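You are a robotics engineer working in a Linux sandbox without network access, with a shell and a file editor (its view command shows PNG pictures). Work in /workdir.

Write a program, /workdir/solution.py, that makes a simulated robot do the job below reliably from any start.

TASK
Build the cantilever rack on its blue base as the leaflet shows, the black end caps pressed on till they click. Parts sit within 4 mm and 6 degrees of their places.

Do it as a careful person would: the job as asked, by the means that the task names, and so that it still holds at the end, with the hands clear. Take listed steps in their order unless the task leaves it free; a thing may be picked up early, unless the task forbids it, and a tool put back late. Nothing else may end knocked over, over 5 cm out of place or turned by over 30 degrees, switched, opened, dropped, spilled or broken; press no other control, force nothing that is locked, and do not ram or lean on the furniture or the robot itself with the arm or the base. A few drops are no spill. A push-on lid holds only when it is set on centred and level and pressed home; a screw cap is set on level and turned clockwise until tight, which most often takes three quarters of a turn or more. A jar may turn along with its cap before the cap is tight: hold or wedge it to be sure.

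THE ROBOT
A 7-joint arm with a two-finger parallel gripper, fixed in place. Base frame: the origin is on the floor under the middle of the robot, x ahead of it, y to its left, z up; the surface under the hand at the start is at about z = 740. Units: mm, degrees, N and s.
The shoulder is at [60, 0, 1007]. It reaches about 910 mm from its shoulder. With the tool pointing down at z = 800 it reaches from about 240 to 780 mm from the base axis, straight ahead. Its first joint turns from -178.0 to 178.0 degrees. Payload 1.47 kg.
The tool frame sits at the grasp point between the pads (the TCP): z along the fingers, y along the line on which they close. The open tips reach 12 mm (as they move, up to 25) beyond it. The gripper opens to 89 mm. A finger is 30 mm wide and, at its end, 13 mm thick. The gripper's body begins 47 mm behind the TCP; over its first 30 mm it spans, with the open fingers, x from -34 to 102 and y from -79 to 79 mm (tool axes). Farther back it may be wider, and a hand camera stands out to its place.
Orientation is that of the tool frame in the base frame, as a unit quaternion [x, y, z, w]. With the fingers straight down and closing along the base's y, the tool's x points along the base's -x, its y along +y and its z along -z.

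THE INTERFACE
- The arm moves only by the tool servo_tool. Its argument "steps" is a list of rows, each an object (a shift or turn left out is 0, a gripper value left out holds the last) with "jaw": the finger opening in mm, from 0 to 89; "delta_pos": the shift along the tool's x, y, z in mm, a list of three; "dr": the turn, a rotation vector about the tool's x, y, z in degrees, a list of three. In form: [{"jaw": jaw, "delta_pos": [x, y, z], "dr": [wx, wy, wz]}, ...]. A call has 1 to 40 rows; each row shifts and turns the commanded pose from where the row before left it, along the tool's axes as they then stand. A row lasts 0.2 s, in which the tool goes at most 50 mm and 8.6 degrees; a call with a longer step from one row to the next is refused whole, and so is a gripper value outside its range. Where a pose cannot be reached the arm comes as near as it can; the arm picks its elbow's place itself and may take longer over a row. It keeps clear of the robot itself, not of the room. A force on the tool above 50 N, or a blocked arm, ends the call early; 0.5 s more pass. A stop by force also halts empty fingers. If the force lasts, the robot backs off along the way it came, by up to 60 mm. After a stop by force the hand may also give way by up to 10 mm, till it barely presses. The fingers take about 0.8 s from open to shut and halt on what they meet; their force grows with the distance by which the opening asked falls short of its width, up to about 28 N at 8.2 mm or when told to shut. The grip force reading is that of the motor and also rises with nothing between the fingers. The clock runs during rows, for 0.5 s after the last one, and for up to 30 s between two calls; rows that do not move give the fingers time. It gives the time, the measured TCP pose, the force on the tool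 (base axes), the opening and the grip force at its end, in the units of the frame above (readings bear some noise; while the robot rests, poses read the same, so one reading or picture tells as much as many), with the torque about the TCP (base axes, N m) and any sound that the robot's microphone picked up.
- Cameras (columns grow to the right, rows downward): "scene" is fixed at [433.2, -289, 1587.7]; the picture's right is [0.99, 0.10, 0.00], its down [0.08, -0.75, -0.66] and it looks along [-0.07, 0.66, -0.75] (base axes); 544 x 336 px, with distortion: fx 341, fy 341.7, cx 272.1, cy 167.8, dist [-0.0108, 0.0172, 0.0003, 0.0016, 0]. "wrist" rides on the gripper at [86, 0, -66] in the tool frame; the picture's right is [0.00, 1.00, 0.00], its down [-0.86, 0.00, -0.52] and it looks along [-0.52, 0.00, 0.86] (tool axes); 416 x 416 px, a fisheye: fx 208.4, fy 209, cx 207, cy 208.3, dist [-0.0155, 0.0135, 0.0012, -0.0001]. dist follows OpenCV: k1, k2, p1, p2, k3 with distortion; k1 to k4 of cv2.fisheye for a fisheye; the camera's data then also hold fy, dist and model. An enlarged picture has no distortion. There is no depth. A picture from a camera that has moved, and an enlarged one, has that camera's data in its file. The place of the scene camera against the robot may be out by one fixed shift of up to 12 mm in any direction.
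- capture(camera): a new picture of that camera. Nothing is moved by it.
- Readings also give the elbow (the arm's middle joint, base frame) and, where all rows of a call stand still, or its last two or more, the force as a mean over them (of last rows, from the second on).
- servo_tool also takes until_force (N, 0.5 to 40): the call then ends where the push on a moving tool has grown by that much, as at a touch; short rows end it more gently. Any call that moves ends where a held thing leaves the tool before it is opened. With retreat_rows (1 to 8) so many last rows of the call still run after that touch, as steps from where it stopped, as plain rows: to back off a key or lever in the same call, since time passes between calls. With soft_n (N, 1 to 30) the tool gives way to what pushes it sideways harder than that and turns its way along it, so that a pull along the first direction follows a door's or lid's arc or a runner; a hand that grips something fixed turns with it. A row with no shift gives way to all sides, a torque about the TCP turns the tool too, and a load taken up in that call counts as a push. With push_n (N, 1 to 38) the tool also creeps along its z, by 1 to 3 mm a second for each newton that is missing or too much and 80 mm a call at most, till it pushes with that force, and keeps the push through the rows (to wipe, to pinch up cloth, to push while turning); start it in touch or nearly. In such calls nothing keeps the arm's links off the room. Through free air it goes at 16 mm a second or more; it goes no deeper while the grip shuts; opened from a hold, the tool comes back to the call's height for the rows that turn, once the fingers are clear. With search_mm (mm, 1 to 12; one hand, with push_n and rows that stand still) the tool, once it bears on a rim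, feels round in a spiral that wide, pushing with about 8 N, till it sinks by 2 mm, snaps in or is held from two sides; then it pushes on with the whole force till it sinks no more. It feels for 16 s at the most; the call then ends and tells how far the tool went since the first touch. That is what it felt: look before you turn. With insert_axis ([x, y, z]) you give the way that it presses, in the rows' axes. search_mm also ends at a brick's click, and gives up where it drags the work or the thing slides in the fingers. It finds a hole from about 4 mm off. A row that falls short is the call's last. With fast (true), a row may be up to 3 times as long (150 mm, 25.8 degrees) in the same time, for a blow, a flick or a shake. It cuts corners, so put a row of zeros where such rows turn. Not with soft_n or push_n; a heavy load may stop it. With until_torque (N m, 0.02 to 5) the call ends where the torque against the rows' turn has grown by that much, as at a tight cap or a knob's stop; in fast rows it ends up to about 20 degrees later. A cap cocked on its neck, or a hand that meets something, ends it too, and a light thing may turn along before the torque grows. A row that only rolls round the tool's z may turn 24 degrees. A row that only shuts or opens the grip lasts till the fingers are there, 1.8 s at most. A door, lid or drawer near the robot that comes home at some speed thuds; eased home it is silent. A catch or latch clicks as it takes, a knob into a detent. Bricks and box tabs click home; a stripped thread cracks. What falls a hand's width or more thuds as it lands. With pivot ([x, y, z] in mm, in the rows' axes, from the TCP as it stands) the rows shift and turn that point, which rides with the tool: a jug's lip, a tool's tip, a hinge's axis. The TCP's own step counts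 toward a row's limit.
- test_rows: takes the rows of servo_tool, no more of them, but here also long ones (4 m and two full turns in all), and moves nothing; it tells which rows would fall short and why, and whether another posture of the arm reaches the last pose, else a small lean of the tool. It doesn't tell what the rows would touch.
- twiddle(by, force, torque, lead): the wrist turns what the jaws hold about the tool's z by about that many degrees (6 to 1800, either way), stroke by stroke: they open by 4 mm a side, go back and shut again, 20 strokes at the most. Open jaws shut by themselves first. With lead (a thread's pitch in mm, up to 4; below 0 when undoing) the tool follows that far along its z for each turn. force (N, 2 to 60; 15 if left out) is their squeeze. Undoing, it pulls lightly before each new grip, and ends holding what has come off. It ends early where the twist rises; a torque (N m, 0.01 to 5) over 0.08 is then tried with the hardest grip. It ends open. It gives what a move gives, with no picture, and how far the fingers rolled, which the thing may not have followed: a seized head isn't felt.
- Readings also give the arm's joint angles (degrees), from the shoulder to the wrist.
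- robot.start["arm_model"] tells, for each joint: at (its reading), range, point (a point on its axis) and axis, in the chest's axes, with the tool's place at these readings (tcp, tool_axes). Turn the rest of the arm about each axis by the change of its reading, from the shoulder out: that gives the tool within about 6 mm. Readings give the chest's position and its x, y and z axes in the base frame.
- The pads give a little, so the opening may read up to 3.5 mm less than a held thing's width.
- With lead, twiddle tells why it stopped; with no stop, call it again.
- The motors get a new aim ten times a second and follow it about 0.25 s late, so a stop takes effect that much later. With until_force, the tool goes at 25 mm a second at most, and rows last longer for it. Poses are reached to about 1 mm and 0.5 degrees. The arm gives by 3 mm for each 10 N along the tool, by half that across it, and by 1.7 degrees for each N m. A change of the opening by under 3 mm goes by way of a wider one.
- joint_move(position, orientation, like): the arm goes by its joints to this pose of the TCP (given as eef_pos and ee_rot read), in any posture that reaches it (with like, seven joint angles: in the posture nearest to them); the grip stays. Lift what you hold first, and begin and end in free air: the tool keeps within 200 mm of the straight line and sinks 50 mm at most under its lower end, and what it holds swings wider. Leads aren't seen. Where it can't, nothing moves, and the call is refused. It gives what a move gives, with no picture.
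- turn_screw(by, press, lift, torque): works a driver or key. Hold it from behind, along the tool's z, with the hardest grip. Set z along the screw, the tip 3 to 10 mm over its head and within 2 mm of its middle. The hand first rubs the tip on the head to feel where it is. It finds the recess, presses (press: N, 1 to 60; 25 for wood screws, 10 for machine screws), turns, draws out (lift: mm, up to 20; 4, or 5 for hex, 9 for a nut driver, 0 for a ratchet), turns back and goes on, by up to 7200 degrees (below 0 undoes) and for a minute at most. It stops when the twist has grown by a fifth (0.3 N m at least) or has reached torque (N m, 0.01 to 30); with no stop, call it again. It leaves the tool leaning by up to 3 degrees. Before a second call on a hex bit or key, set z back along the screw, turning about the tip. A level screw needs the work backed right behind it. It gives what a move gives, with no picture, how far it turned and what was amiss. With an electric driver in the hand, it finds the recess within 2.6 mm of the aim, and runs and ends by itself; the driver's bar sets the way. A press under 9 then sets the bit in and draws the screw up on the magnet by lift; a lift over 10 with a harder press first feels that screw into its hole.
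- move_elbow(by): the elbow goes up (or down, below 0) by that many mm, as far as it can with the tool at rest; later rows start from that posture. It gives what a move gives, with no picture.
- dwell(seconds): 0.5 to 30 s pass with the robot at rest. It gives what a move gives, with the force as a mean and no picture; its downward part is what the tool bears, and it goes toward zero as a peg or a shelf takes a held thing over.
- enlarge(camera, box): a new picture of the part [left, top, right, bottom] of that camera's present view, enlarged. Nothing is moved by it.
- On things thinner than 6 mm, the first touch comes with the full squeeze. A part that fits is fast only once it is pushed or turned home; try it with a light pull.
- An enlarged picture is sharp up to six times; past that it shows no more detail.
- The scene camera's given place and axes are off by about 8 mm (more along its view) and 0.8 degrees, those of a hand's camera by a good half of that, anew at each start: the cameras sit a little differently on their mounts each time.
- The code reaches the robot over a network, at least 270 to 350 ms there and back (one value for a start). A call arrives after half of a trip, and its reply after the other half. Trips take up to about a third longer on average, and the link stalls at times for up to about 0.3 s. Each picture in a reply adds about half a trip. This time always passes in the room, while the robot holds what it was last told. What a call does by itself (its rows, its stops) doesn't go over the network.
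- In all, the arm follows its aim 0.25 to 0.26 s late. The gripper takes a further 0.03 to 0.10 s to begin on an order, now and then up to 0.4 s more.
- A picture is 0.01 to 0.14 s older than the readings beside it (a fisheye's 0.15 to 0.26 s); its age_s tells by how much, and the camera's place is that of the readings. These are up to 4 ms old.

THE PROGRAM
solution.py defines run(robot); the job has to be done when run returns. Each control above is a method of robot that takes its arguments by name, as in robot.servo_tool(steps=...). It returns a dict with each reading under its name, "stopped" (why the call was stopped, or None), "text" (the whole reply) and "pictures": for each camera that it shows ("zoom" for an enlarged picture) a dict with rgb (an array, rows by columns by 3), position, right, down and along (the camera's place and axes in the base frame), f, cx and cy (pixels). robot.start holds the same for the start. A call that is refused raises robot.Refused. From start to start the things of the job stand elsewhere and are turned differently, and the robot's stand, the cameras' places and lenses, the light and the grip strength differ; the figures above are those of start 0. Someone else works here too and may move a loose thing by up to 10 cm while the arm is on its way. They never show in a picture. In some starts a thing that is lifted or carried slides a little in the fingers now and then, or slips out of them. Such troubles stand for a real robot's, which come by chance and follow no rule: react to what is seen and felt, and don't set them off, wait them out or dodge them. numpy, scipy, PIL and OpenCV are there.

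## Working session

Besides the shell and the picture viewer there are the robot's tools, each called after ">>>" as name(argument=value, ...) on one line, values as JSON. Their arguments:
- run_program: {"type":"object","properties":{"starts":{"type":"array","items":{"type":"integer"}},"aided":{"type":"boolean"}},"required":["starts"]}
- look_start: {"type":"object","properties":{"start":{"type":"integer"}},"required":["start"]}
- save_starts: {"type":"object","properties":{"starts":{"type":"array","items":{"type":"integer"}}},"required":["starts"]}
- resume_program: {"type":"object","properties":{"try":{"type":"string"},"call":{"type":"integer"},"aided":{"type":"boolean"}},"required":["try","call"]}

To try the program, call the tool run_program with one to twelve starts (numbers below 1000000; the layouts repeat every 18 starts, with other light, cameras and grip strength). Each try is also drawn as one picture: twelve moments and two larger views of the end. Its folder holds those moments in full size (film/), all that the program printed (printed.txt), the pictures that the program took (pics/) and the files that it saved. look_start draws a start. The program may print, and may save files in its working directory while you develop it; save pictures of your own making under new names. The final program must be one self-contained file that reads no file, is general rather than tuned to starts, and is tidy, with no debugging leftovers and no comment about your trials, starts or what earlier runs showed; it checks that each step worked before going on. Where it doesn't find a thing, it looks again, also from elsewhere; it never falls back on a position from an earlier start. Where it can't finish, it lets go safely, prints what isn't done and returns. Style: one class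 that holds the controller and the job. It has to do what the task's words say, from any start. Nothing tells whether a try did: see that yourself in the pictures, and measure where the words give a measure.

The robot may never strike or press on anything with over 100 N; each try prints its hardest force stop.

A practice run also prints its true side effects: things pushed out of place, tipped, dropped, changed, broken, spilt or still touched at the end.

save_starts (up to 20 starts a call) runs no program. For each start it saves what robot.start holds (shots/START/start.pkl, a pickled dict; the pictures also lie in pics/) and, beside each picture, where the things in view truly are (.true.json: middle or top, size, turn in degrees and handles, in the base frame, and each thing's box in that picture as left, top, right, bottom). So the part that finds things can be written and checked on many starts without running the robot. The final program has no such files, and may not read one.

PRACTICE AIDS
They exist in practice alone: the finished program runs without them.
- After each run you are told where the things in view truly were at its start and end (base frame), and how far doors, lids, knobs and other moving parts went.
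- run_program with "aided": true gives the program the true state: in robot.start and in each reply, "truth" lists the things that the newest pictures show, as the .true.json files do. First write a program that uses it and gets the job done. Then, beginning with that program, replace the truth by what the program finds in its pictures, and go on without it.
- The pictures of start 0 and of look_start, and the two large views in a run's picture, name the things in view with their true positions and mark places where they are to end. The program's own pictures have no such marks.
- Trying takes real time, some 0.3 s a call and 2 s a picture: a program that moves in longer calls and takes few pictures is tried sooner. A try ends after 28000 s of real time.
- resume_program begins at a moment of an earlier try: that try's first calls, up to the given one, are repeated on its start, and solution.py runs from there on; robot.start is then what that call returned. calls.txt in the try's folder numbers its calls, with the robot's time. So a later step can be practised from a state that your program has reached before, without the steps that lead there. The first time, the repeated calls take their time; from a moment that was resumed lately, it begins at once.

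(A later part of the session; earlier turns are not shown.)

```bash
cd /workdir/dev; cat src/c_robot.py src/d_vision.py
```

```text
# ---------------------------------------------------------------- the robot

JOINT_POINTS = np.array([[60, 0, 1007], [60, 0, 1007], [60, 0, 1300], [112.5, 0, 1300],
                         [35, 0, 1642.5], [35, 0, 1642.5], [-41, 0, 1739.5]])
TOOL_AT_ZERO = shift(-41, 0, 1889.25) @ turn(z=180)
JOINT_LOW = np.array([-175, -116, -175, -3, -175, -95, -175.0])
JOINT_HIGH = np.array([175, 118, 175, 181, 175, 178, 175.0])
LINKS = ((2, box((5, 170), 75, (1130, 1360))), (3, box((-15, 160), 75, (1250, 1480))),
         (4, box((-15, 85), 80, (1480, 1690))), (5, box((-82, 80), 48, (1595, 1700))))
POLE = box((-121, -69), (149, 201), (TABLE_Z, 1900))
COLUMN = box((-5, 125), 65, (TABLE_Z, 1070))
TABLE = box(600, 350, (0, 2 * TABLE_Z))
GROUND = box(1500, 1500, (TABLE_Z - 200, TABLE_Z))
CAMERA = shift(86.4, 0, -66.3) @ turn(y=-31.165) @ turn(z=90)
HAND = np.array([box(25, 51, (-75, -47)), box(38, 50, (-190, -75)), box(6, 80, (-90, -45)),
                 box((-54, -30), 17, (-122, -85)), shift(91, 0, -83) @ turn(y=-31) @ box(12.5, 12.5, 12.5),
                 shift(57, 0, -110) @ turn(y=-33) @ box(30, 5, 5)])
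WIDE_OPEN = 88.0


def fingertip(gap):
    """How far the fingers reach beyond the tool's origin at this opening."""
    return np.sqrt(55 ** 2 - (gap / 2 - 9) ** 2) - 29.7


def fingers(gap):
    """The boxes of both fingers in the tool's frame, from the tips back."""
    tip = fingertip(gap)
    steps = ((7.5, 10, 0), (12, 25, 10), (17, 42, 25), (31, 72, 42))
    return np.array([box(16, sorted((side * gap / 2, side * (gap / 2 + thick))), (tip - back, tip - front))
                     for thick, back, front in steps for side in (-1, 1)])


def link_poses(joints):
    """For each row of joint angles, how each of the seven links has moved from the zero posture."""
    angles = np.radians(joints)
    steps = np.tile(np.eye(4), (len(joints), 7, 1, 1))
    for k in range(7):
        i, j = (2, 0) if k % 2 else (0, 1)
        steps[:, k, i, i] = steps[:, k, j, j] = np.cos(angles[:, k])
        steps[:, k, j, i] = np.sin(angles[:, k])
        steps[:, k, i, j] = -steps[:, k, j, i]
        steps[:, k, :3, 3] = JOINT_POINTS[k] - steps[:, k, :3, :3] @ JOINT_POINTS[k]
        if k:
            steps[:, k] = steps[:, k - 1] @ steps[:, k]
    return steps


def tool_poses(joints):
    return link_poses(joints)[:, 6] @ TOOL_AT_ZERO


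def link_boxes(joints):
    links = link_poses(joints)
    return np.stack([links[:, k] @ bounds for k, bounds in LINKS], axis=1)


def solve_joints(targets, joints, rounds=14):
    """Joint angles for these tool poses near the given ones, and whether each pose is reached."""
    joints = np.array(joints, float)
    freedom = np.array([1, 1, 0.15, 1, 1, 1, 1])
    for _ in range(rounds):
        links = link_poses(joints)
        tool = links[:, 6] @ TOOL_AT_ZERO
        twist = np.cross(tool[:, :3, :3], targets[:, :3, :3], axis=1).sum(2) / 2
        error = np.c_[targets[:, :3, 3] - tool[:, :3, 3], 200 * twist]
        axes = np.stack([links[:, k, :3, 1 if k % 2 else 2] for k in range(7)], axis=1)
        pivots = np.einsum('nkij,kj->nki', links[:, :, :3, :3], JOINT_POINTS) + links[:, :, :3, 3]
        jacobian = np.concatenate([np.cross(axes, tool[:, None, :3, 3] - pivots), 200 * axes], axis=2)
        jacobian *= freedom[:, None]
        square = np.swapaxes(jacobian, 1, 2) @ jacobian + 30 * np.eye(6)
        step = np.degrees(jacobian @ np.linalg.solve(square, error[..., None]))[..., 0] * freedom
        joints += step * np.minimum(1, 25 / (np.abs(step).max(1, keepdims=True) + 1e-9))
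    error = tool_poses(joints) - targets
    joints[:, ::2] = (joints[:, ::2] + 180) % 360 - 180
    return joints, (np.abs(error[:, :3, 3]).max(1) < 0.5) & (np.abs(error[:, :3, :3]).max((1, 2)) < 0.005)


def first_guess(targets, swing, flip):
    """Rough joint angles for tool poses, with the elbow swung aside and the wrist flipped or not."""
    joints = np.zeros((len(targets), 7))
    wrist = targets[:, :3, 3] - 247 * targets[:, :3, 2]
    offset = -76 * flip * unit(np.cross(targets[:, :3, 2], turn(z=90)[:3, :3].dot((wrist - SHOULDER).T).T))
    for _ in range(3):
        centre = wrist - offset
        span = np.clip(np.linalg.norm(centre - SHOULDER, axis=1), 120, 640)
        joints[:, 3] = 180 - np.degrees(np.arccos((297.7 ** 2 + 351.2 ** 2 - span ** 2) / (2 * 297.7 * 351.2))) + 22.9
        joints[:, [0, 1, 4, 5, 6]], joints[:, 2] = 0, swing
        reach = moved(link_poses(joints)[:, 3], JOINT_POINTS[4:5])[:, 0] - SHOULDER
        rise = np.clip((centre[:, 2] - SHOULDER[2]) / np.hypot(reach[:, 0], reach[:, 2]), -1, 1)
        joints[:, 1] = np.degrees(np.arccos(rise) - np.arctan2(reach[:, 0], reach[:, 2]))
        joints[:, 0] = azimuth(centre) - azimuth(moved(link_poses(joints)[:, 3], JOINT_POINTS[4:5])[:, 0])
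        r = np.swapaxes(link_poses(joints)[:, 3, :3, :3], 1, 2) @ targets[:, :3, :3] @ TOOL_AT_ZERO[:3, :3].T
        joints[:, 4] = np.degrees(np.arctan2(flip * r[:, 1, 2], flip * r[:, 0, 2]))
        joints[:, 5] = flip * np.degrees(np.arccos(np.clip(r[:, 2, 2], -1, 1)))
        joints[:, 6] = np.degrees(np.arctan2(flip * r[:, 2, 1], -flip * r[:, 2, 0]))
        offset = -76 * link_poses(joints)[:, 5, :3, 0]
    return joints


def awkwardness(joints):
    """A cost for postures near the joints' limits or near a straight elbow or wrist; infinite too near."""
    spare = np.minimum(joints - JOINT_LOW, JOINT_HIGH - joints).min(1)
    cost = (np.maximum(30 - spare, 0) / 12) ** 2 + (np.maximum(55 - joints[:, 3], 0) / 15) ** 2
    cost += (np.maximum(22 - np.abs(joints[:, 5]), 0) / 12) ** 2 + (joints[:, 2] / 45) ** 2
    cost += (np.maximum(-35 - joints[:, 1], 0) / 15) ** 2 + (joints[:, 4] / 150) ** 2 + (joints[:, 5] < 0)
    return np.where((spare > 7) & (joints[:, 3] > 30), cost, np.inf)


def postures(targets):
    """The most comfortable joint angles for each tool pose, and their cost."""
    best, cost = np.zeros((len(targets), 7)), np.full(len(targets), np.inf)
    reachable = np.linalg.norm(targets[:, :3, 3] - 247 * targets[:, :3, 2] - SHOULDER, axis=1) < 725
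    for swing, flip in ((0, 1), (0, -1), (30, 1), (-30, 1), (30, -1), (-30, -1), (60, 1), (-60, 1)):
        todo = np.flatnonzero(reachable & (cost > 0.5 + (flip < 0) + abs(swing) / 60))
        if len(todo):
            joints, reached = solve_joints(targets[todo], first_guess(targets[todo], swing, flip), 10)
            price = np.where(reached, awkwardness(joints), np.inf)
            price += np.maximum(45 - clearance(link_boxes(joints), POLE[None], 45), 0) / 5
            better = price < cost[todo]
            best[todo[better]], cost[todo[better]] = joints[better], price[better]
    return best, cost


# ---------------------------------------------------------------- pictures

def table_colour(rgb, guess, tolerance):
    """The colour of the grey table in this picture: that of the pixels with nearly the tint of the guess."""
    pixels = cv2.blur(rgb, (3, 3))[::3, ::3].reshape(-1, 3)
    light = pixels / guess
    alike = (np.ptp(light, axis=1) < tolerance * light.mean(1)) & (light.mean(1) > 0.6)
    return np.median(pixels[alike], axis=0) if alike.mean() > 0.06 else guess


def colour_labels(rgb, grey):
    """The colour of each pixel. Hues are taken in linear light, where glare doesn't change them."""
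    smooth = cv2.GaussianBlur(rgb.astype(np.float32), (0, 0), 0.6)
    light = smooth / grey.astype(np.float32)
    hue = (cv2.cvtColor(light ** 2.2, cv2.COLOR_RGB2HSV)[..., 0] + 20) % 360 - 20
    value, chroma = light.max(2), np.ptp(light, axis=2)
    pure = chroma / (value + 1e-6)
    bluish = cv2.GaussianBlur(light[..., 2] - light[..., 1], (0, 0), 1.2) > 0.025 * value + 0.003
    label = np.full(hue.shape, OTHER, np.uint8)
    label[pure < 0.16] = GREY
    label[((value < 0.45) & (chroma < 0.07)) | ((value < 0.85) & (pure < 0.16) & bluish)] = BLACK
    label[(hue > 222) & (hue < 250) & (pure > 0.24) & (chroma > 0.055)] = BLUE
    label[(hue > 90) & (hue < 150) & (pure > 0.22) & (chroma > 0.04)] = GREEN
    warm = (hue < 68) & (pure > 0.16) & (chroma > 0.1)
    label[warm] = WOOD
    label[warm & (hue > 45 - 18 * pure) & ((pure > 0.36) | (hue > 56)) & (value > 0.4)] = YELLOW
    label[warm & (pure > 0.3) & (hue < np.where(smooth[..., 0] > 247, 26, 4.5 + 12.5 * value))] = ORANGE
    return label


def project(view, eye, points):
    """The pixels at which a camera with the pose eye shows these points, and their depths."""
    local = (points - eye[:3, 3]) @ eye[:3, :3]
    depth = np.maximum(local[..., 2], 1.0)
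    return local[..., :2] / depth[..., None] * view.f + view.centre, depth


def labels_at(label, pixels):
    index = np.rint(pixels).astype(int)
    x, y = index[..., 0], index[..., 1]
    inside = (x >= 0) & (y >= 0) & (x < label.shape[1]) & (y < label.shape[0])
    return np.where(inside, label.ravel()[np.where(inside, y * label.shape[1] + x, 0)], HIDDEN)


def spread_over(view, eye, image, corner, pitch, size):
    """What a picture shows at each point of a grid (x, y, z); zero where the point is out of sight."""
    lens = np.array([[view.f, 0, view.centre[0]], [0, view.f, view.centre[1]], [0, 0, 1]])
    grid = lens @ (inverse(eye) @ frame(np.diag(pitch), corner))[:3]
    flat = grid[2, 0] * np.arange(size[0])[:, None] + grid[2, 1] * np.arange(size[1])
    layers = np.zeros((size[2], size[0], size[1], *image.shape[2:]), np.float32)
    for k, layer in enumerate(layers):
        plane = np.c_[grid[:, 1], grid[:, 0], grid[:, 3] + k * grid[:, 2]]
        cv2.warpPerspective(image, plane, (size[1], size[0]), layer, cv2.INTER_LINEAR | cv2.WARP_INVERSE_MAP)
        if flat.min() + plane[2, 2] < 20:
            layer[flat + plane[2, 2] < 20] = 0
    return np.moveaxis(layers, 0, 2)


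def outline_mask(view, eye, boxes, grow):
    """The pixels that these boxes cover when they are grown by so many mm."""
    mask = np.zeros(view.label.shape, np.uint8)
    pixels, depth = project(view, eye, moved(boxes, CORNERS * (1 + grow / halves(boxes))[:, None]))
    for corners in pixels[depth.min(1) > 5]:
        cv2.fillConvexPoly(mask, cv2.convexHull(np.rint(corners).astype(np.int32)), 1)
    return mask > 0


def votes_for(colour):
    """How strongly a pixel with each label speaks for or against a thing of this colour."""
    votes = np.full(CLAIMED + 1, -0.15)
    votes[[GREY, OTHER, PRINT, WOOD, BLACK, HIDDEN, CLAIMED]] = -1, -0.7, -1, -0.5, -0.4, 0, 0
    votes[colour] = 0.3 if colour == GREY else 1
    if colour == GREY:
        votes[[BLUE, BLACK, OTHER, WOOD]] = -1, 0, 0, -0.2
    return votes


VOTES = np.array([votes_for(colour) for colour in range(PRINT + 1)])
TABLE_VOTES = np.array([1, 0.5, 1, 1, 0, -1, 0, -1.5, 0, 0, 0])
TAPS = np.arange(-10, 11)
LAGS = TAPS[:, None] - TAPS[4:-4]
SLOPE = (LAGS * np.exp(-LAGS ** 2 / 4.5) / 4.3).astype(np.float32)
STEP = (-np.sign(LAGS) * (np.abs(LAGS) <= 4) / 4).astype(np.float32)


def find_edges(view, pixels, pace, colour, sense):
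    """Search across edges, six paces either way, for where a colour ends (sense 1), begins (-1) or is shaded (0).

    Gives how many paces off each edge lies, whether there is one, and whether another part covers the spot.
    """
    grid = (pixels[:, None] + pace[:, None] * TAPS[:, None]).astype(np.float32)
    tone = np.swapaxes(cv2.remap(view.tone, grid, None, cv2.INTER_LINEAR), 1, 2)
    slope = tone @ SLOPE
    slope = np.linalg.norm(slope - 0.6 * slope.mean(1, keepdims=True), axis=1)
    labels = cv2.remap(view.label, grid, None, cv2.INTER_NEAREST)
    within = labels == colour[:, None]
    covered = ((labels >= BLUE) & (labels <= YELLOW) & ~within)[:, 5:11].mean(1) > 0.6
    change = np.where(sense[:, None] == 0, 1, np.clip(within @ STEP * sense[:, None], 0, 1))
    rows = np.arange(len(pixels))
    best = (slope * (0.05 + change) * np.exp(-(TAPS[4:-4] / 9) ** 2)).argmax(1).clip(1, 11)
    for _ in range(2):
        best = (best + slope[rows[:, None], best[:, None] + (-1, 0, 1)].argmax(1) - 1).clip(1, 11)
    a, b, c = (slope[rows, best + k] for k in (-1, 0, 1))
    found = (b >= np.maximum(a, c)) & (change[rows, best] > 0.2) & ((sense != 0) | (b > 0.025 * tone.mean((1, 2))))
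    return best - 6 + np.clip((a - c) / np.minimum(2 * (a - 2 * b + c), -1e-9), -1, 1), found, covered


def match_edges(form, eye, view, reach, others):
    """Look for the outline of a shape within reach of where it should be.

    The camera's pose eye and the other things (boxes, colours) are given in the shape's frame. For each
    visible point of the outline this gives its place, its outward direction, how far out the picture shows
    it, whether it does, the size of a pixel there, and a weight that is lower where no colour changes.
    """
    origin = eye[:3, 3]
    facing = np.einsum('nkj,nj->nk', form.sides, origin - form.edge)
    on = np.flatnonzero(facing[:, 0] * facing[:, 1] < 0)
    out = unit(np.cross(form.tangent[on], form.edge[on] - origin))
    out *= np.sign(np.einsum('nj,nkj->n', out, form.sides[on]))[:, None]
    owner = form.edge_piece[on]
    points = form.edge[on] + out * form.rounding[owner, None]
    pixels, depth = project(view, eye, points)
    keep = (depth > 20) & (pixels > 6).all(1) & (pixels < np.array(view.label.shape[::-1]) - 7).all(1)
    points, out, owner, pixels = points[keep], out[keep], owner[keep], pixels[keep]
    if len(points) == 0:
        return points, out, np.zeros(0), np.zeros(0, bool), np.zeros(0), np.zeros(0)
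    across = project(view, eye, points + out)[0] - pixels
    grain = 1 / np.linalg.norm(across, axis=1)
    boxes, colours = np.concatenate([form.boxes, others[0]]), np.concatenate([form.colours, others[1]])
    aside = out * np.maximum(0.8, 1.3 * grain)[:, None]
    hits = ray_hits(origin, np.vstack([points - aside, points + aside]), boxes).reshape(2, len(points), -1)
    hits[:, np.arange(len(points)), owner] = np.inf
    nearest = hits.min(2) - np.linalg.norm(points - origin, axis=1)
    own, beyond = colours[owner], np.where(np.isfinite(nearest[1]), colours[hits[1].argmin(1)], GREY)
    sense = np.where(own == GREY, -1 * (beyond == BLUE), beyond != own)
    keep = (nearest[0] > -2.5) & (nearest[1] > np.where(sense == 0, 4, -6)) & ((sense != 0) | (reach <= 4))
    if not keep.any():
        return points[keep], out[keep], np.zeros(0), np.zeros(0, bool), np.zeros(0), np.zeros(0)
    pace = np.maximum(reach / 6, grain[keep] / 2)
    offset, found, covered = find_edges(view, pixels[keep], across[keep] * pace[:, None],
                                        np.where(own == GREY, beyond, own)[keep], sense[keep])
    weight = np.where(sense[keep] == 0, 0.4, 1) * np.where(covered, 0.1, 1)
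    return points[keep], out[keep], offset * pace, found, grain[keep], weight


def match_faces(form, eye, view, label, others):
    """The visible area of a shape, the part of it that has the right colour, and the sum of its votes."""
    origin = eye[:3, 3]
    area = form.area * np.einsum('nj,nj->n', form.normal, unit(origin - form.face))
    seen = labels_at(label, project(view, eye, form.face)[0])
    on = np.flatnonzero((area > 0) & (seen != HIDDEN))
    if len(on) == 0:
        return np.zeros(3)
    hits = ray_hits(origin, form.face[on], np.concatenate([form.boxes, others[0]]))
    hits[np.arange(len(on)), form.face_piece[on]] = np.inf
    on = on[hits.min(1) > np.linalg.norm(form.face[on] - origin, axis=1) - 1.5]
    colour = form.colours[form.face_piece[on]]
    painted = colour != GREY
    return np.array([painted, painted & (seen[on] == colour), VOTES[colour, seen[on]]]) @ area[on]


def edge_rows(points, out):
    """How far each outline point moves outward for a step (shift, rotation vector) of its frame."""
    return np.c_[out, np.radians(np.cross(points, out))]


def firmness(spreads, about=np.eye(4)):
    """Rows that hold a pose to where it is, within these spreads of shift and turn in the frame about."""
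    axes = about[:3, :3].T
    rows = np.r_[edge_rows(np.tile(about[:3, 3], (3, 1)), axes), np.c_[np.zeros((3, 3)), axes]]
    return rows / np.array(spreads, float)[:, None]


def robust_step(rows, offsets, weights, scales, holds, drift):
    """The step that best explains the offsets, paying little heed to those far beyond their scales."""
    step = np.zeros(rows.shape[1])
    for widen in (2.0, 1.4, 1.0, 1.0):
        trust = weights / (1 + ((offsets - rows @ step) / (widen * scales)) ** 2)
        step = np.linalg.solve(rows.T @ (rows * trust[:, None]) + holds.T @ holds,
                               rows.T @ (offsets * trust) - holds.T @ holds @ drift)
    return step


# The frame of each part's main piece with z along its axis, the leans of that axis that are searched, and
# the turns that leave the main piece in the same space.
ROLLS = [turn(x=flip) @ turn(z=roll) for flip in (0, 180) for roll in (0, 90, 180, 270)]
SPINES = {'upright': (np.eye(4), (0, 80, 85, 90), ROLLS),
          'tie': (shift(z=13) @ turn(y=90), (0, 70, 78, 84, 90), ROLLS),
          'arm': (shift(z=13) @ turn(x=90), (0, 45, 60, 74, 82, 90), ROLLS),
          'pin': (shift(z=7), (0, 90), ROLLS[::4]),
          'cap': (shift(z=1), (0, 90), ROLLS[::4] + [roll @ turn(x=90) for roll in ROLLS[:4]])}
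CELL = 6.0
DEBUG = lambda *a: None
LOG = print
FLAT = firmness((30, 30, 0.3, 0.1, 0.1, 15))


def leeway(kind, pose):
    """How firmly a first guess at a pose is held. A cap's outline tells too little of how it leans."""
    if kind not in PARTS:
        return FLAT
    lean = {'cap': 0.2, 'pin': 4}.get(kind, 15)
    return firmness((10, 10, 10, lean, lean, 15), frame(pose[:3, :3].T))
```

```bash
cd /workdir/dev; cat src/e_grasps.py src/f_class.py; cat src/h_move.py
```

```text
# ---------------------------------------------------------------- grasps, resting poses and places

PAD = np.array([(x, 0, z) for x in np.arange(-14, 15, 2.0) for z in np.arange(-12, 25, 2.0)])
PLAY = 9.0


def grasp_table(kind, *ways):
    """Grasps of a part: the tool's pose in the part's frame, the width between the pads, and a cost.

    Each way gives the box that is gripped, a frame in it with the fingers closing along y, the stops along z at which the pads
    may end, and an extra cost. Across, the pads end at the box's middle, short of its far side or past it.
    """
    form, rows = SHAPES[kind], []
    for piece, spine, stops, extra in ways:
        half, thick, _ = np.abs((inverse(spine) @ piece)[:3, :3]).sum(1)
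        tip, poses = fingertip(2 * thick), []
        for angle, stop, side in product(range(0, 360, 15), stops, (0, 180)):
            aside, along = np.round([np.sin(np.radians(angle)), np.cos(np.radians(angle))], 6)
            ends = np.array([0.5, half - 3]) - tip * abs(aside) - 16 * abs(along)
            z = stop - np.sign(along) * (tip * abs(along) + 16 * abs(aside))
            poses += [spine @ shift(x, 0, z) @ turn(y=angle) @ turn(z=side)
                      for x in np.unique(np.r_[np.sign(aside) * ends, -8 * aside])]
        poses = np.array(poses)
        pads = moved(poses, PAD)
        touch = (np.abs(moved(inverse(piece), pads)) < 1).all(2)
        area = 4 * touch.sum(1) + 1e-6
        middle = 4 * np.einsum('np,npj->nj', touch, pads) / area[:, None]
        spread = 4 * (np.linalg.norm(pads - middle[:, None], axis=2) * touch).sum(1) / area + 1e-6
        cost = extra + 250 / area + 0.12 * np.linalg.norm(middle - form.centre, axis=1) / spread
        free = clearance(poses[:, None] @ fingers(2 * thick + 2), form.boxes, 1) > 0.5
        free &= (clearance(poses[:, None] @ HAND, form.boxes, 6) > 5) & (area > 110)
        rows.append((poses[free], np.full(free.sum(), 2 * thick), cost[free]))
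    return [np.concatenate(column) for column in zip(*rows)]


def across(kind, stops, rolls=(0, 90)):
    return [(SHAPES[kind].boxes[0], SPINES[kind][0] @ turn(z=roll), stops, 0) for roll in rolls]


GRASPS = {'upright': grasp_table('upright', *across('upright', (-95, -35, -10, 15, 35, 62, 82, 100))),
          'tie': grasp_table('tie', *across('tie', 17.9 * np.arange(-4, 5))),
          'arm': grasp_table('arm', *across('arm', range(-36, 37, 12)),
                             (SHAPES['arm'].boxes[1], shift(0, 46, -10), (-12, -6, 4, 10), 3),
                             (box(10, (39, 49), 23), shift(y=44) @ turn(x=90), (-12, -8, 0), 5)),
          'pin': grasp_table('pin', *across('pin', (-15, -9.5, -4, 0, 9.5), (0,))),
          'cap': grasp_table('cap', *across('cap', (-7.5, -1.7, 2.5, 6.7), (0,)))}
SYMMETRIES = {'pin': [turn(z=angle) for angle in range(0, 180, 15)], 'cap': [turn(), turn(z=90)]}

# The ways in which each part can be set down, with a cost for those in which it stands less safely.
RESTS = {'upright': ((turn(), 0), (turn(y=90), 0), (turn(y=-90), 0)),
         'tie': ((turn(x=90), 0), (turn(x=-90), 0), (turn(y=90), 2), (turn(y=-90), 2)),
         'arm': ((turn(x=15.6), 0), (turn(x=-90), 0), (turn(y=90), 0), (turn(y=-90), 0)),
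         'pin': ((turn(), 1), (turn(y=90), 1)),
         'cap': ((turn(), 0), (turn(y=90), 1))}

# How deep each part goes into its place, and from where it comes to the mouth of that place.
DEPTHS = {'upright': 40, 'tie': 26, 'arm': 26, 'pin': 14, 'cap': 7}
TIPS = {'upright': (0, 0), 'tie': (0, -4.5), 'arm': (0, 46), 'pin': (0, 0), 'cap': (0, 0)}
LEADS = {'upright': (0, 0, 30), 'tie': (0, 45, 15), 'arm': (0, -40, 0), 'pin': (0, 0, 25), 'cap': (0, 0, 25)}


def leaflet_steps():
    """The places in the rack, step by step. Each is given by its poses in the frames of what bears it."""
    numbers = count()

    def slot(kind, *seats):
        return SimpleNamespace(kind=kind, seats=seats, part=None, number=next(numbers))

    base = slot('base')
    posts = [slot('upright', (base, shift(x, 50, 142))) for x in SPIGOTS]
    steps = [[base], posts]
    steps += [[slot('tie', *[(post, shift(-x, 20.5, z - 5.5)) for post, x in zip(posts, SPIGOTS)])] for z in BACK_POCKETS]
    for z in FRONT_POCKETS:
        arms = [slot('arm', (post, shift(0, -62, z - 3))) for post in posts]
        steps += [arms, [slot('pin', (arm, shift(0, -39, 28))) for arm in arms]]
    return steps + [[slot('cap', (post, shift(z=122.5))) for post in posts]]


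def seat_of(slot):
    """The pose that a part has in this place."""
    poses = [bearer.part.pose @ seat for bearer, seat in slot.seats]
    if len(poses) == 1:
        return poses[0]
    mouths = [moved(pose, np.array([[x, -4.5, 0]]))[0] for pose, x in zip(poses, SPIGOTS)]
    along = unit(mouths[1] - mouths[0])
    back = unit(np.cross(poses[0][:3, 2] + poses[1][:3, 2], along))
    return frame(np.array([along, back, np.cross(along, back)]).T, np.mean(mouths, axis=0)) @ shift(y=4.5)


def way_in(kind, seat):
    """The shifts from its seat by which a part stands in the free air, at the mouth of its place, and home."""
    mouth = np.array([0, 0, DEPTHS[kind] + 3.0])
    return np.array([mouth + LEADS[kind], mouth, 0 * mouth]) @ seat[:3, :3].T


def displaced(poses, shifts):
    """Each pose shifted by each of its shifts (poses by shifts)."""
    result = np.repeat(poses[:, None], shifts.shape[1], axis=1)
    result[..., :3, 3] += shifts
    return result


WAY_DOWN = np.array([60 * UP, 30 * UP, 0 * UP])


def standoff(tools):
    """Where the open hand stands before it goes in to a grasp, and after it has let go."""
    return shift(z=15) @ tools @ shift(z=-60)

class Stuck(Exception):
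    """A step didn't work out."""


class RackBuilder:
    """Sees, plans and builds."""

    def __init__(self, robot):
        self.robot = robot
        self.reading = robot.start
        self.mount = CAMERA
        self.greys = []
        self.table = None
        self.things = []
        self.views = []
        self.resting = False
        self.unexplored = np.array([box(1200, 1200, (TABLE_Z, 1005))])
        self.bias = np.zeros(3)
        self.tool = frame(Rotation.from_quat(self.reading['ee_rot']).as_matrix(), self.reading['eef_pos'])
        self.held = None
        self.grip = None
        self.width = 0.0
        self.steps = leaflet_steps()
        self.made = 0

    # ------------------------------------------------------------ moving

    def call(self, control, **arguments):
        reply = getattr(self.robot, control)(**arguments)
        self.resting = control in ('dwell', 'enlarge')
        if 'eef_pos' in reply:
            self.reading = reply
            self.tool = frame(Rotation.from_quat(reply['ee_rot']).as_matrix(), reply['eef_pos'] - self.bias)
            self.carry_along()
        return reply

    def carry_along(self):
        if self.held:
            self.held.pose = self.tool @ self.grip

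    @property
    def joints(self):
        return np.array(self.reading['joint angles'], float)

    def obstacles(self, *without):
        """The boxes of all that stands on the table and around it, but these things and what is held."""
        boxes = [self.scenery(self.held, *without)[0], [POLE, COLUMN], self.unexplored]
        return np.concatenate(boxes + [leaflet.pose @ LEAFLET_BACK for leaflet in self.all_of('leaflet')])

    def free_space(self, joints, enough):
        """How near the arm, the hand and what it holds come to anything in each posture."""
        body = np.concatenate([HAND, fingers(self.reading['finger_gap'])]
                              + ([self.grip @ SHAPES[self.held.kind].boxes] if self.held else []))
        obstacles = np.concatenate([self.obstacles(), [GROUND]])
        return np.minimum(clearance(tool_poses(joints)[:, None] @ body, obstacles, enough),
                          self.arm_space(joints, enough))

    def arm_space(self, joints, enough, *without):
        obstacles = np.concatenate([self.obstacles(*without), [GROUND]])
        return clearance(link_boxes(joints), obstacles[(obstacles != COLUMN).any((1, 2))], enough)

    def is_free(self, start, end):
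        """Whether the way between two postures, straight in the joints, keeps well clear of everything."""
        share = np.linspace(0, 1, int(np.abs(end - start).max() / 2.5) + 3)
        joints = start + share[:, None] * (end - start)
        space = self.free_space(joints, 30)
        places = tool_poses(joints)[:, :3, 3]
        need = np.minimum(space[0] - 1 + 0.1 * np.linalg.norm(places - places[0], axis=1),
                          space[-1] - 1 + 0.1 * np.linalg.norm(places - places[-1], axis=1))
        return (space >= np.minimum(need, 25)).all()

    def route(self, goal, attempt):
        """A short free way from here to the posture goal, through postures that lie scattered above both ends."""
        ends = np.array([self.joints, goal])
        if attempt == 0 and self.is_free(*ends):
            return [goal]
        random = np.random.default_rng(attempt)
        near = np.repeat(ends, 30, axis=0)
        poses = tool_poses(near)
        for pose, offset in zip(poses, random.uniform((-200, -90, 20), (90, 90, 380), (len(near), 3))):
            pose[:3, 3] += turn(z=azimuth(pose[:3, 3]))[:3, :3] @ offset * random.uniform(0.4, 1)
        over, reached = solve_joints(poses, near, 7)
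        tucked = ends[0] + random.integers(0, 3, (16, 7)) / 2 * (goal - ends[0])
        tucked[:, 1:4:2] = random.uniform((-30, 60), (15, 120), (16, 2))
        nodes = np.vstack([over[reached & (np.abs(over - near).max(1) < 90)], tucked])
        nodes = nodes[np.isfinite(awkwardness(nodes))]
        space = self.free_space(nodes, 80)
        nodes, cramp = np.vstack([ends, nodes[space > 28]]), np.r_[0, 0, 80 - space[space > 28]]
        length = np.linalg.norm((nodes[:, None] - nodes) * (1, 1, 1, 1, 0.4, 0.4, 0.2), axis=2) + 40 + cramp + cramp[:, None]
        length[0, 1] = length[1, 0] = np.inf
        free = set()
        for _ in range(250):
            distance, previous = dijkstra(length, indices=0, return_predecessors=True)
            if np.isinf(distance[1]):
                break
            way = [1]
            while way[0]:
                way.insert(0, previous[way[0]])
            for i, j in sorted(set(zip(way, way[1:])) - free, key=min):
                if not self.is_free(nodes[i], nodes[j]):
                    length[i, j] = length[j, i] = np.inf
                    break
                free.add((i, j))
            else:
                return list(nodes[way[1:]])
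        return []

    def swing_to(self, goal):
        """Move the joints straight to this posture, in legs that keep near the straight line."""
        start = self.joints
        places = tool_poses(start + np.linspace(0, 1, 9)[:, None] * (goal - start))[:, :3, 3]
        bulge = np.linalg.norm(places - np.linspace(places[0], places[-1], 9), axis=1).max()
        sag = places[[0, -1], 2].min() - places[:, 2].min()
        legs = int(np.sqrt(max(bulge / 110, sag / 25))) + 1
        for joints in start + (np.arange(legs)[:, None] + 1) / legs * (goal - start):
            if np.abs(joints - self.joints).max() < 0.3:
                continue
            pose = tool_poses(joints[None])[0]
            reply = self.call('joint_move', position=pose[:3, 3].tolist(), like=joints.tolist(),
                              orientation=Rotation.from_matrix(pose[:3, :3]).as_quat().tolist())
            self.check(reply)

    def check(self, reply):
        if reply['stopped']:
            raise Stuck(f"the move was stopped ({reply['stopped']})")

    def travel(self, goal):
        """Go to this posture by a free way."""
        for attempt in range(3):
            try:
                for joints in self.route(goal, attempt):
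                    self.swing_to(joints)
                    if (joints == goal).all():
                        return
            except self.robot.Refused:
                continue
        raise Stuck('there is no free way')

    def go(self, tool, like):
        """Bring the tool to this pose by a free way, in a posture like the given one."""
        joints, reached = solve_joints(tool[None], like[None])
        if not reached[0]:
            raise Stuck('a pose is out of reach')
        self.travel(joints[0])

    def glide(self, *poses, pace=40.0, **options):
        """Move the tool through these poses on straight lines, at pace mm a row, then let it come to rest."""
        rows, last = [], self.tool
        for pose in poses:
            step = difference(last, pose)
            count = int(max(np.linalg.norm(step[:3]) / pace, np.linalg.norm(step[3:]) / 7)) + 1
            for aim in [stepped(last, step * (k + 1) / count) for k in range(count)]:
                row = difference(last, aim).round(1)
                rows.append({'delta_pos': row[:3].tolist(), 'dr': row[3:].tolist()})
                last = stepped(last, row)
        rows.append({})
        for first in range(0, len(rows), 40):
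            reply = self.call('servo_tool', steps=rows[first:first + 40], **options)
            if reply['stopped']:
                break
        return reply

    def set_jaw(self, gap):
        return self.call('servo_tool', steps=[{'jaw': float(gap)}])

    # ------------------------------------------------------------ looking

    def photograph(self, points, least=26):
        """An enlarged picture of these points from where the hand is."""
        if not self.resting:
            self.call('dwell', seconds=0.5)
        lens = self.robot.start['pictures']['wrist']
        shown = np.isinf(ray_hits(self.mount[:3, 3], moved(inverse(self.tool), points), HAND[:3])).all(1)
        local = moved(inverse(self.tool @ self.mount), points[shown] if shown.any() else points)
        angle = np.arctan2(np.hypot(*local[:, :2].T), local[:, 2])
        pixels = unit(local[:, :2]) * angle[:, None] * lens['f'] + (lens['cx'], lens['cy'])
        half = np.clip(np.ptp(pixels, axis=0).max() / 2, least, 0.68 * lens['f'])
        middle = np.clip((pixels.min(0) + pixels.max(0)) / 2, half, np.array(lens['rgb'].shape[1::-1]) - half)
        reply = self.call('enlarge', camera='wrist', box=np.r_[middle - half, middle + half].astype(int).tolist())
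        view = self.make_view(reply['pictures']['zoom'], self.reading['finger_gap'])
        self.bias += 0.3 * (self.tool - view.tool)[:3, 3]
        self.tool = view.tool
        self.carry_along()
        self.views.append(view)
        return view

    def look(self, centre, reach, earlier=(), distances=(300, 380, 460), leans=(12, 24, 36), rolls=(0,), near=None):
        """Picture a disc from a free place, and from another side than the earlier views do."""
        poses, slants = [], []
        for distance, lean, heading, roll in product(distances, leans, range(0, 360, 30), rolls):
            back = (turn(z=heading) @ turn(y=lean))[:3, 2]
            place = centre + distance * back
            outward = turn(z=azimuth(place) + roll)[:3, 0]
            side = unit(np.cross(outward, back))
            axes = np.array([np.cross(back, side), side, -back]).T
            poses.append(frame(axes, place) @ turn(y=min(20, 2500 / reach + 3)) @ shift(*-CAMERA[:3, 3]))
            slants.append(np.r_[back, distance])
        slants = np.array(slants)
        joints, cost = postures(np.array(poses))
        cost += slants[:, 3] / 150 + np.abs(joints - (self.joints if near is None else near)).max(1) / 90
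        cost += 2 * (slants[:, 2] > np.cos(np.radians(min(leans) + 1)))
        for view in earlier:
            parallax = np.degrees(np.arccos(slants[:, :3] @ unit((view.tool @ CAMERA)[:3, 3] - centre) * 0.9999))
            cost += (np.maximum(45 - parallax, 0) / 18) ** 2
        tall = self.scenery(self.held)[0]
        tall = tall[box_distance(centre[None], tall)[0] > 25]
        if len(tall):
            hits = ray_hits(centre, centre + slants[:, :3], tall @ np.diag([1.2, 1.2, 1.2, 1]))
            cost += 5 * (hits.min(1) < slants[:, 3])
        good = np.flatnonzero(np.isfinite(cost))
        good = good[self.free_space(joints[good], 30) >= 30]
        for k in good[np.argsort(cost[good])][:4]:
            try:
                self.travel(joints[k])
            except Stuck:
                continue
            return [self.photograph(centre + reach * np.r_[np.eye(3)[:2], -np.eye(3)[:2]] @ unit(poses[k][:3, :3].T))]
        return []

    def overview(self, heading):
        return self.look(np.r_[SHOULDER[:2], TABLE_Z] + 540 * turn(z=heading)[:3, 0], 900,
                         distances=(620, 660), leans=(6, 14, 22))

    def survey(self, sides):
        """Picture the table patch by patch from so many sides each, most closely where things lie."""
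        bare = self.likelihood(self.views, self.unclaimed(self.views, GREY), VOTES[GREY], *self.over_table([10]))
        cells = self.table.cells.reshape(-1, 3)
        hidden = box_distance(cells, self.all_of('leaflet')[0].pose @ LEAFLET_BACK).min(1) < 40
        busy = cv2.blur(np.float32(bare[..., 0] < 0.15), (15, 15)).ravel() * (self.table.inset.ravel() > 15) > 0.02
        usable = (self.table.inset.ravel() > 0) & ~hidden & (radius(cells) < 900)
        cells = cells[usable & (busy | (np.arange(len(cells)) % 7 == 0))]
        centres, patches = kmeans2(cells, 6, minit='++', seed=self.made)
        order = np.argsort(azimuth(centres) * np.sign(azimuth(self.table.top[:3, 3]) - self.joints[0] + 0.01))
        for k in order:
            reach = np.percentile(np.linalg.norm(cells[patches == k] - centres[k], axis=1), 97) + 60
            self.look_round(centres[k] + 30 * UP, reach, sides, distances=(420, 500))

    def look_round(self, centre, reach, sides, **options):
        views = []
        for _ in range(sides):
            views += self.look(centre, reach, views, **options)
        return views

    def explore(self):
        """Find the table and all that stands on it, keeping above everything until that is done."""
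        self.glide(shift(z=max(1120 - self.tool[2, 3], 10)) @ self.tool)
        self.overview(azimuth(self.tool[:3, 3]))
        self.map_table(self.views)
        for heading in sorted(azimuth(self.table.top[:3, 3]) + (-22, 22), key=lambda angle: abs(angle - self.joints[0])):
            self.overview(heading)
        self.map_table(self.views)
        self.find_leaflet(self.views)
        wide = len(self.views)
        for _ in range(3):
            self.survey(3)
            self.find_leaflet(self.views)
            base = self.place_base(self.views[wide:])
            if base:
                break
        else:
            raise Stuck('the base is not in sight')
        close = []
        for roll in (90, -90):
            close += self.look(base.pose[:3, 3], 150, close, distances=(380, 460), rolls=(roll,))
        base.pose = self.calibrate(base.pose, self.views[wide:], (6, 4, 3, 2, 2))
        self.map_table(self.views)
        del self.views[:wide]
```

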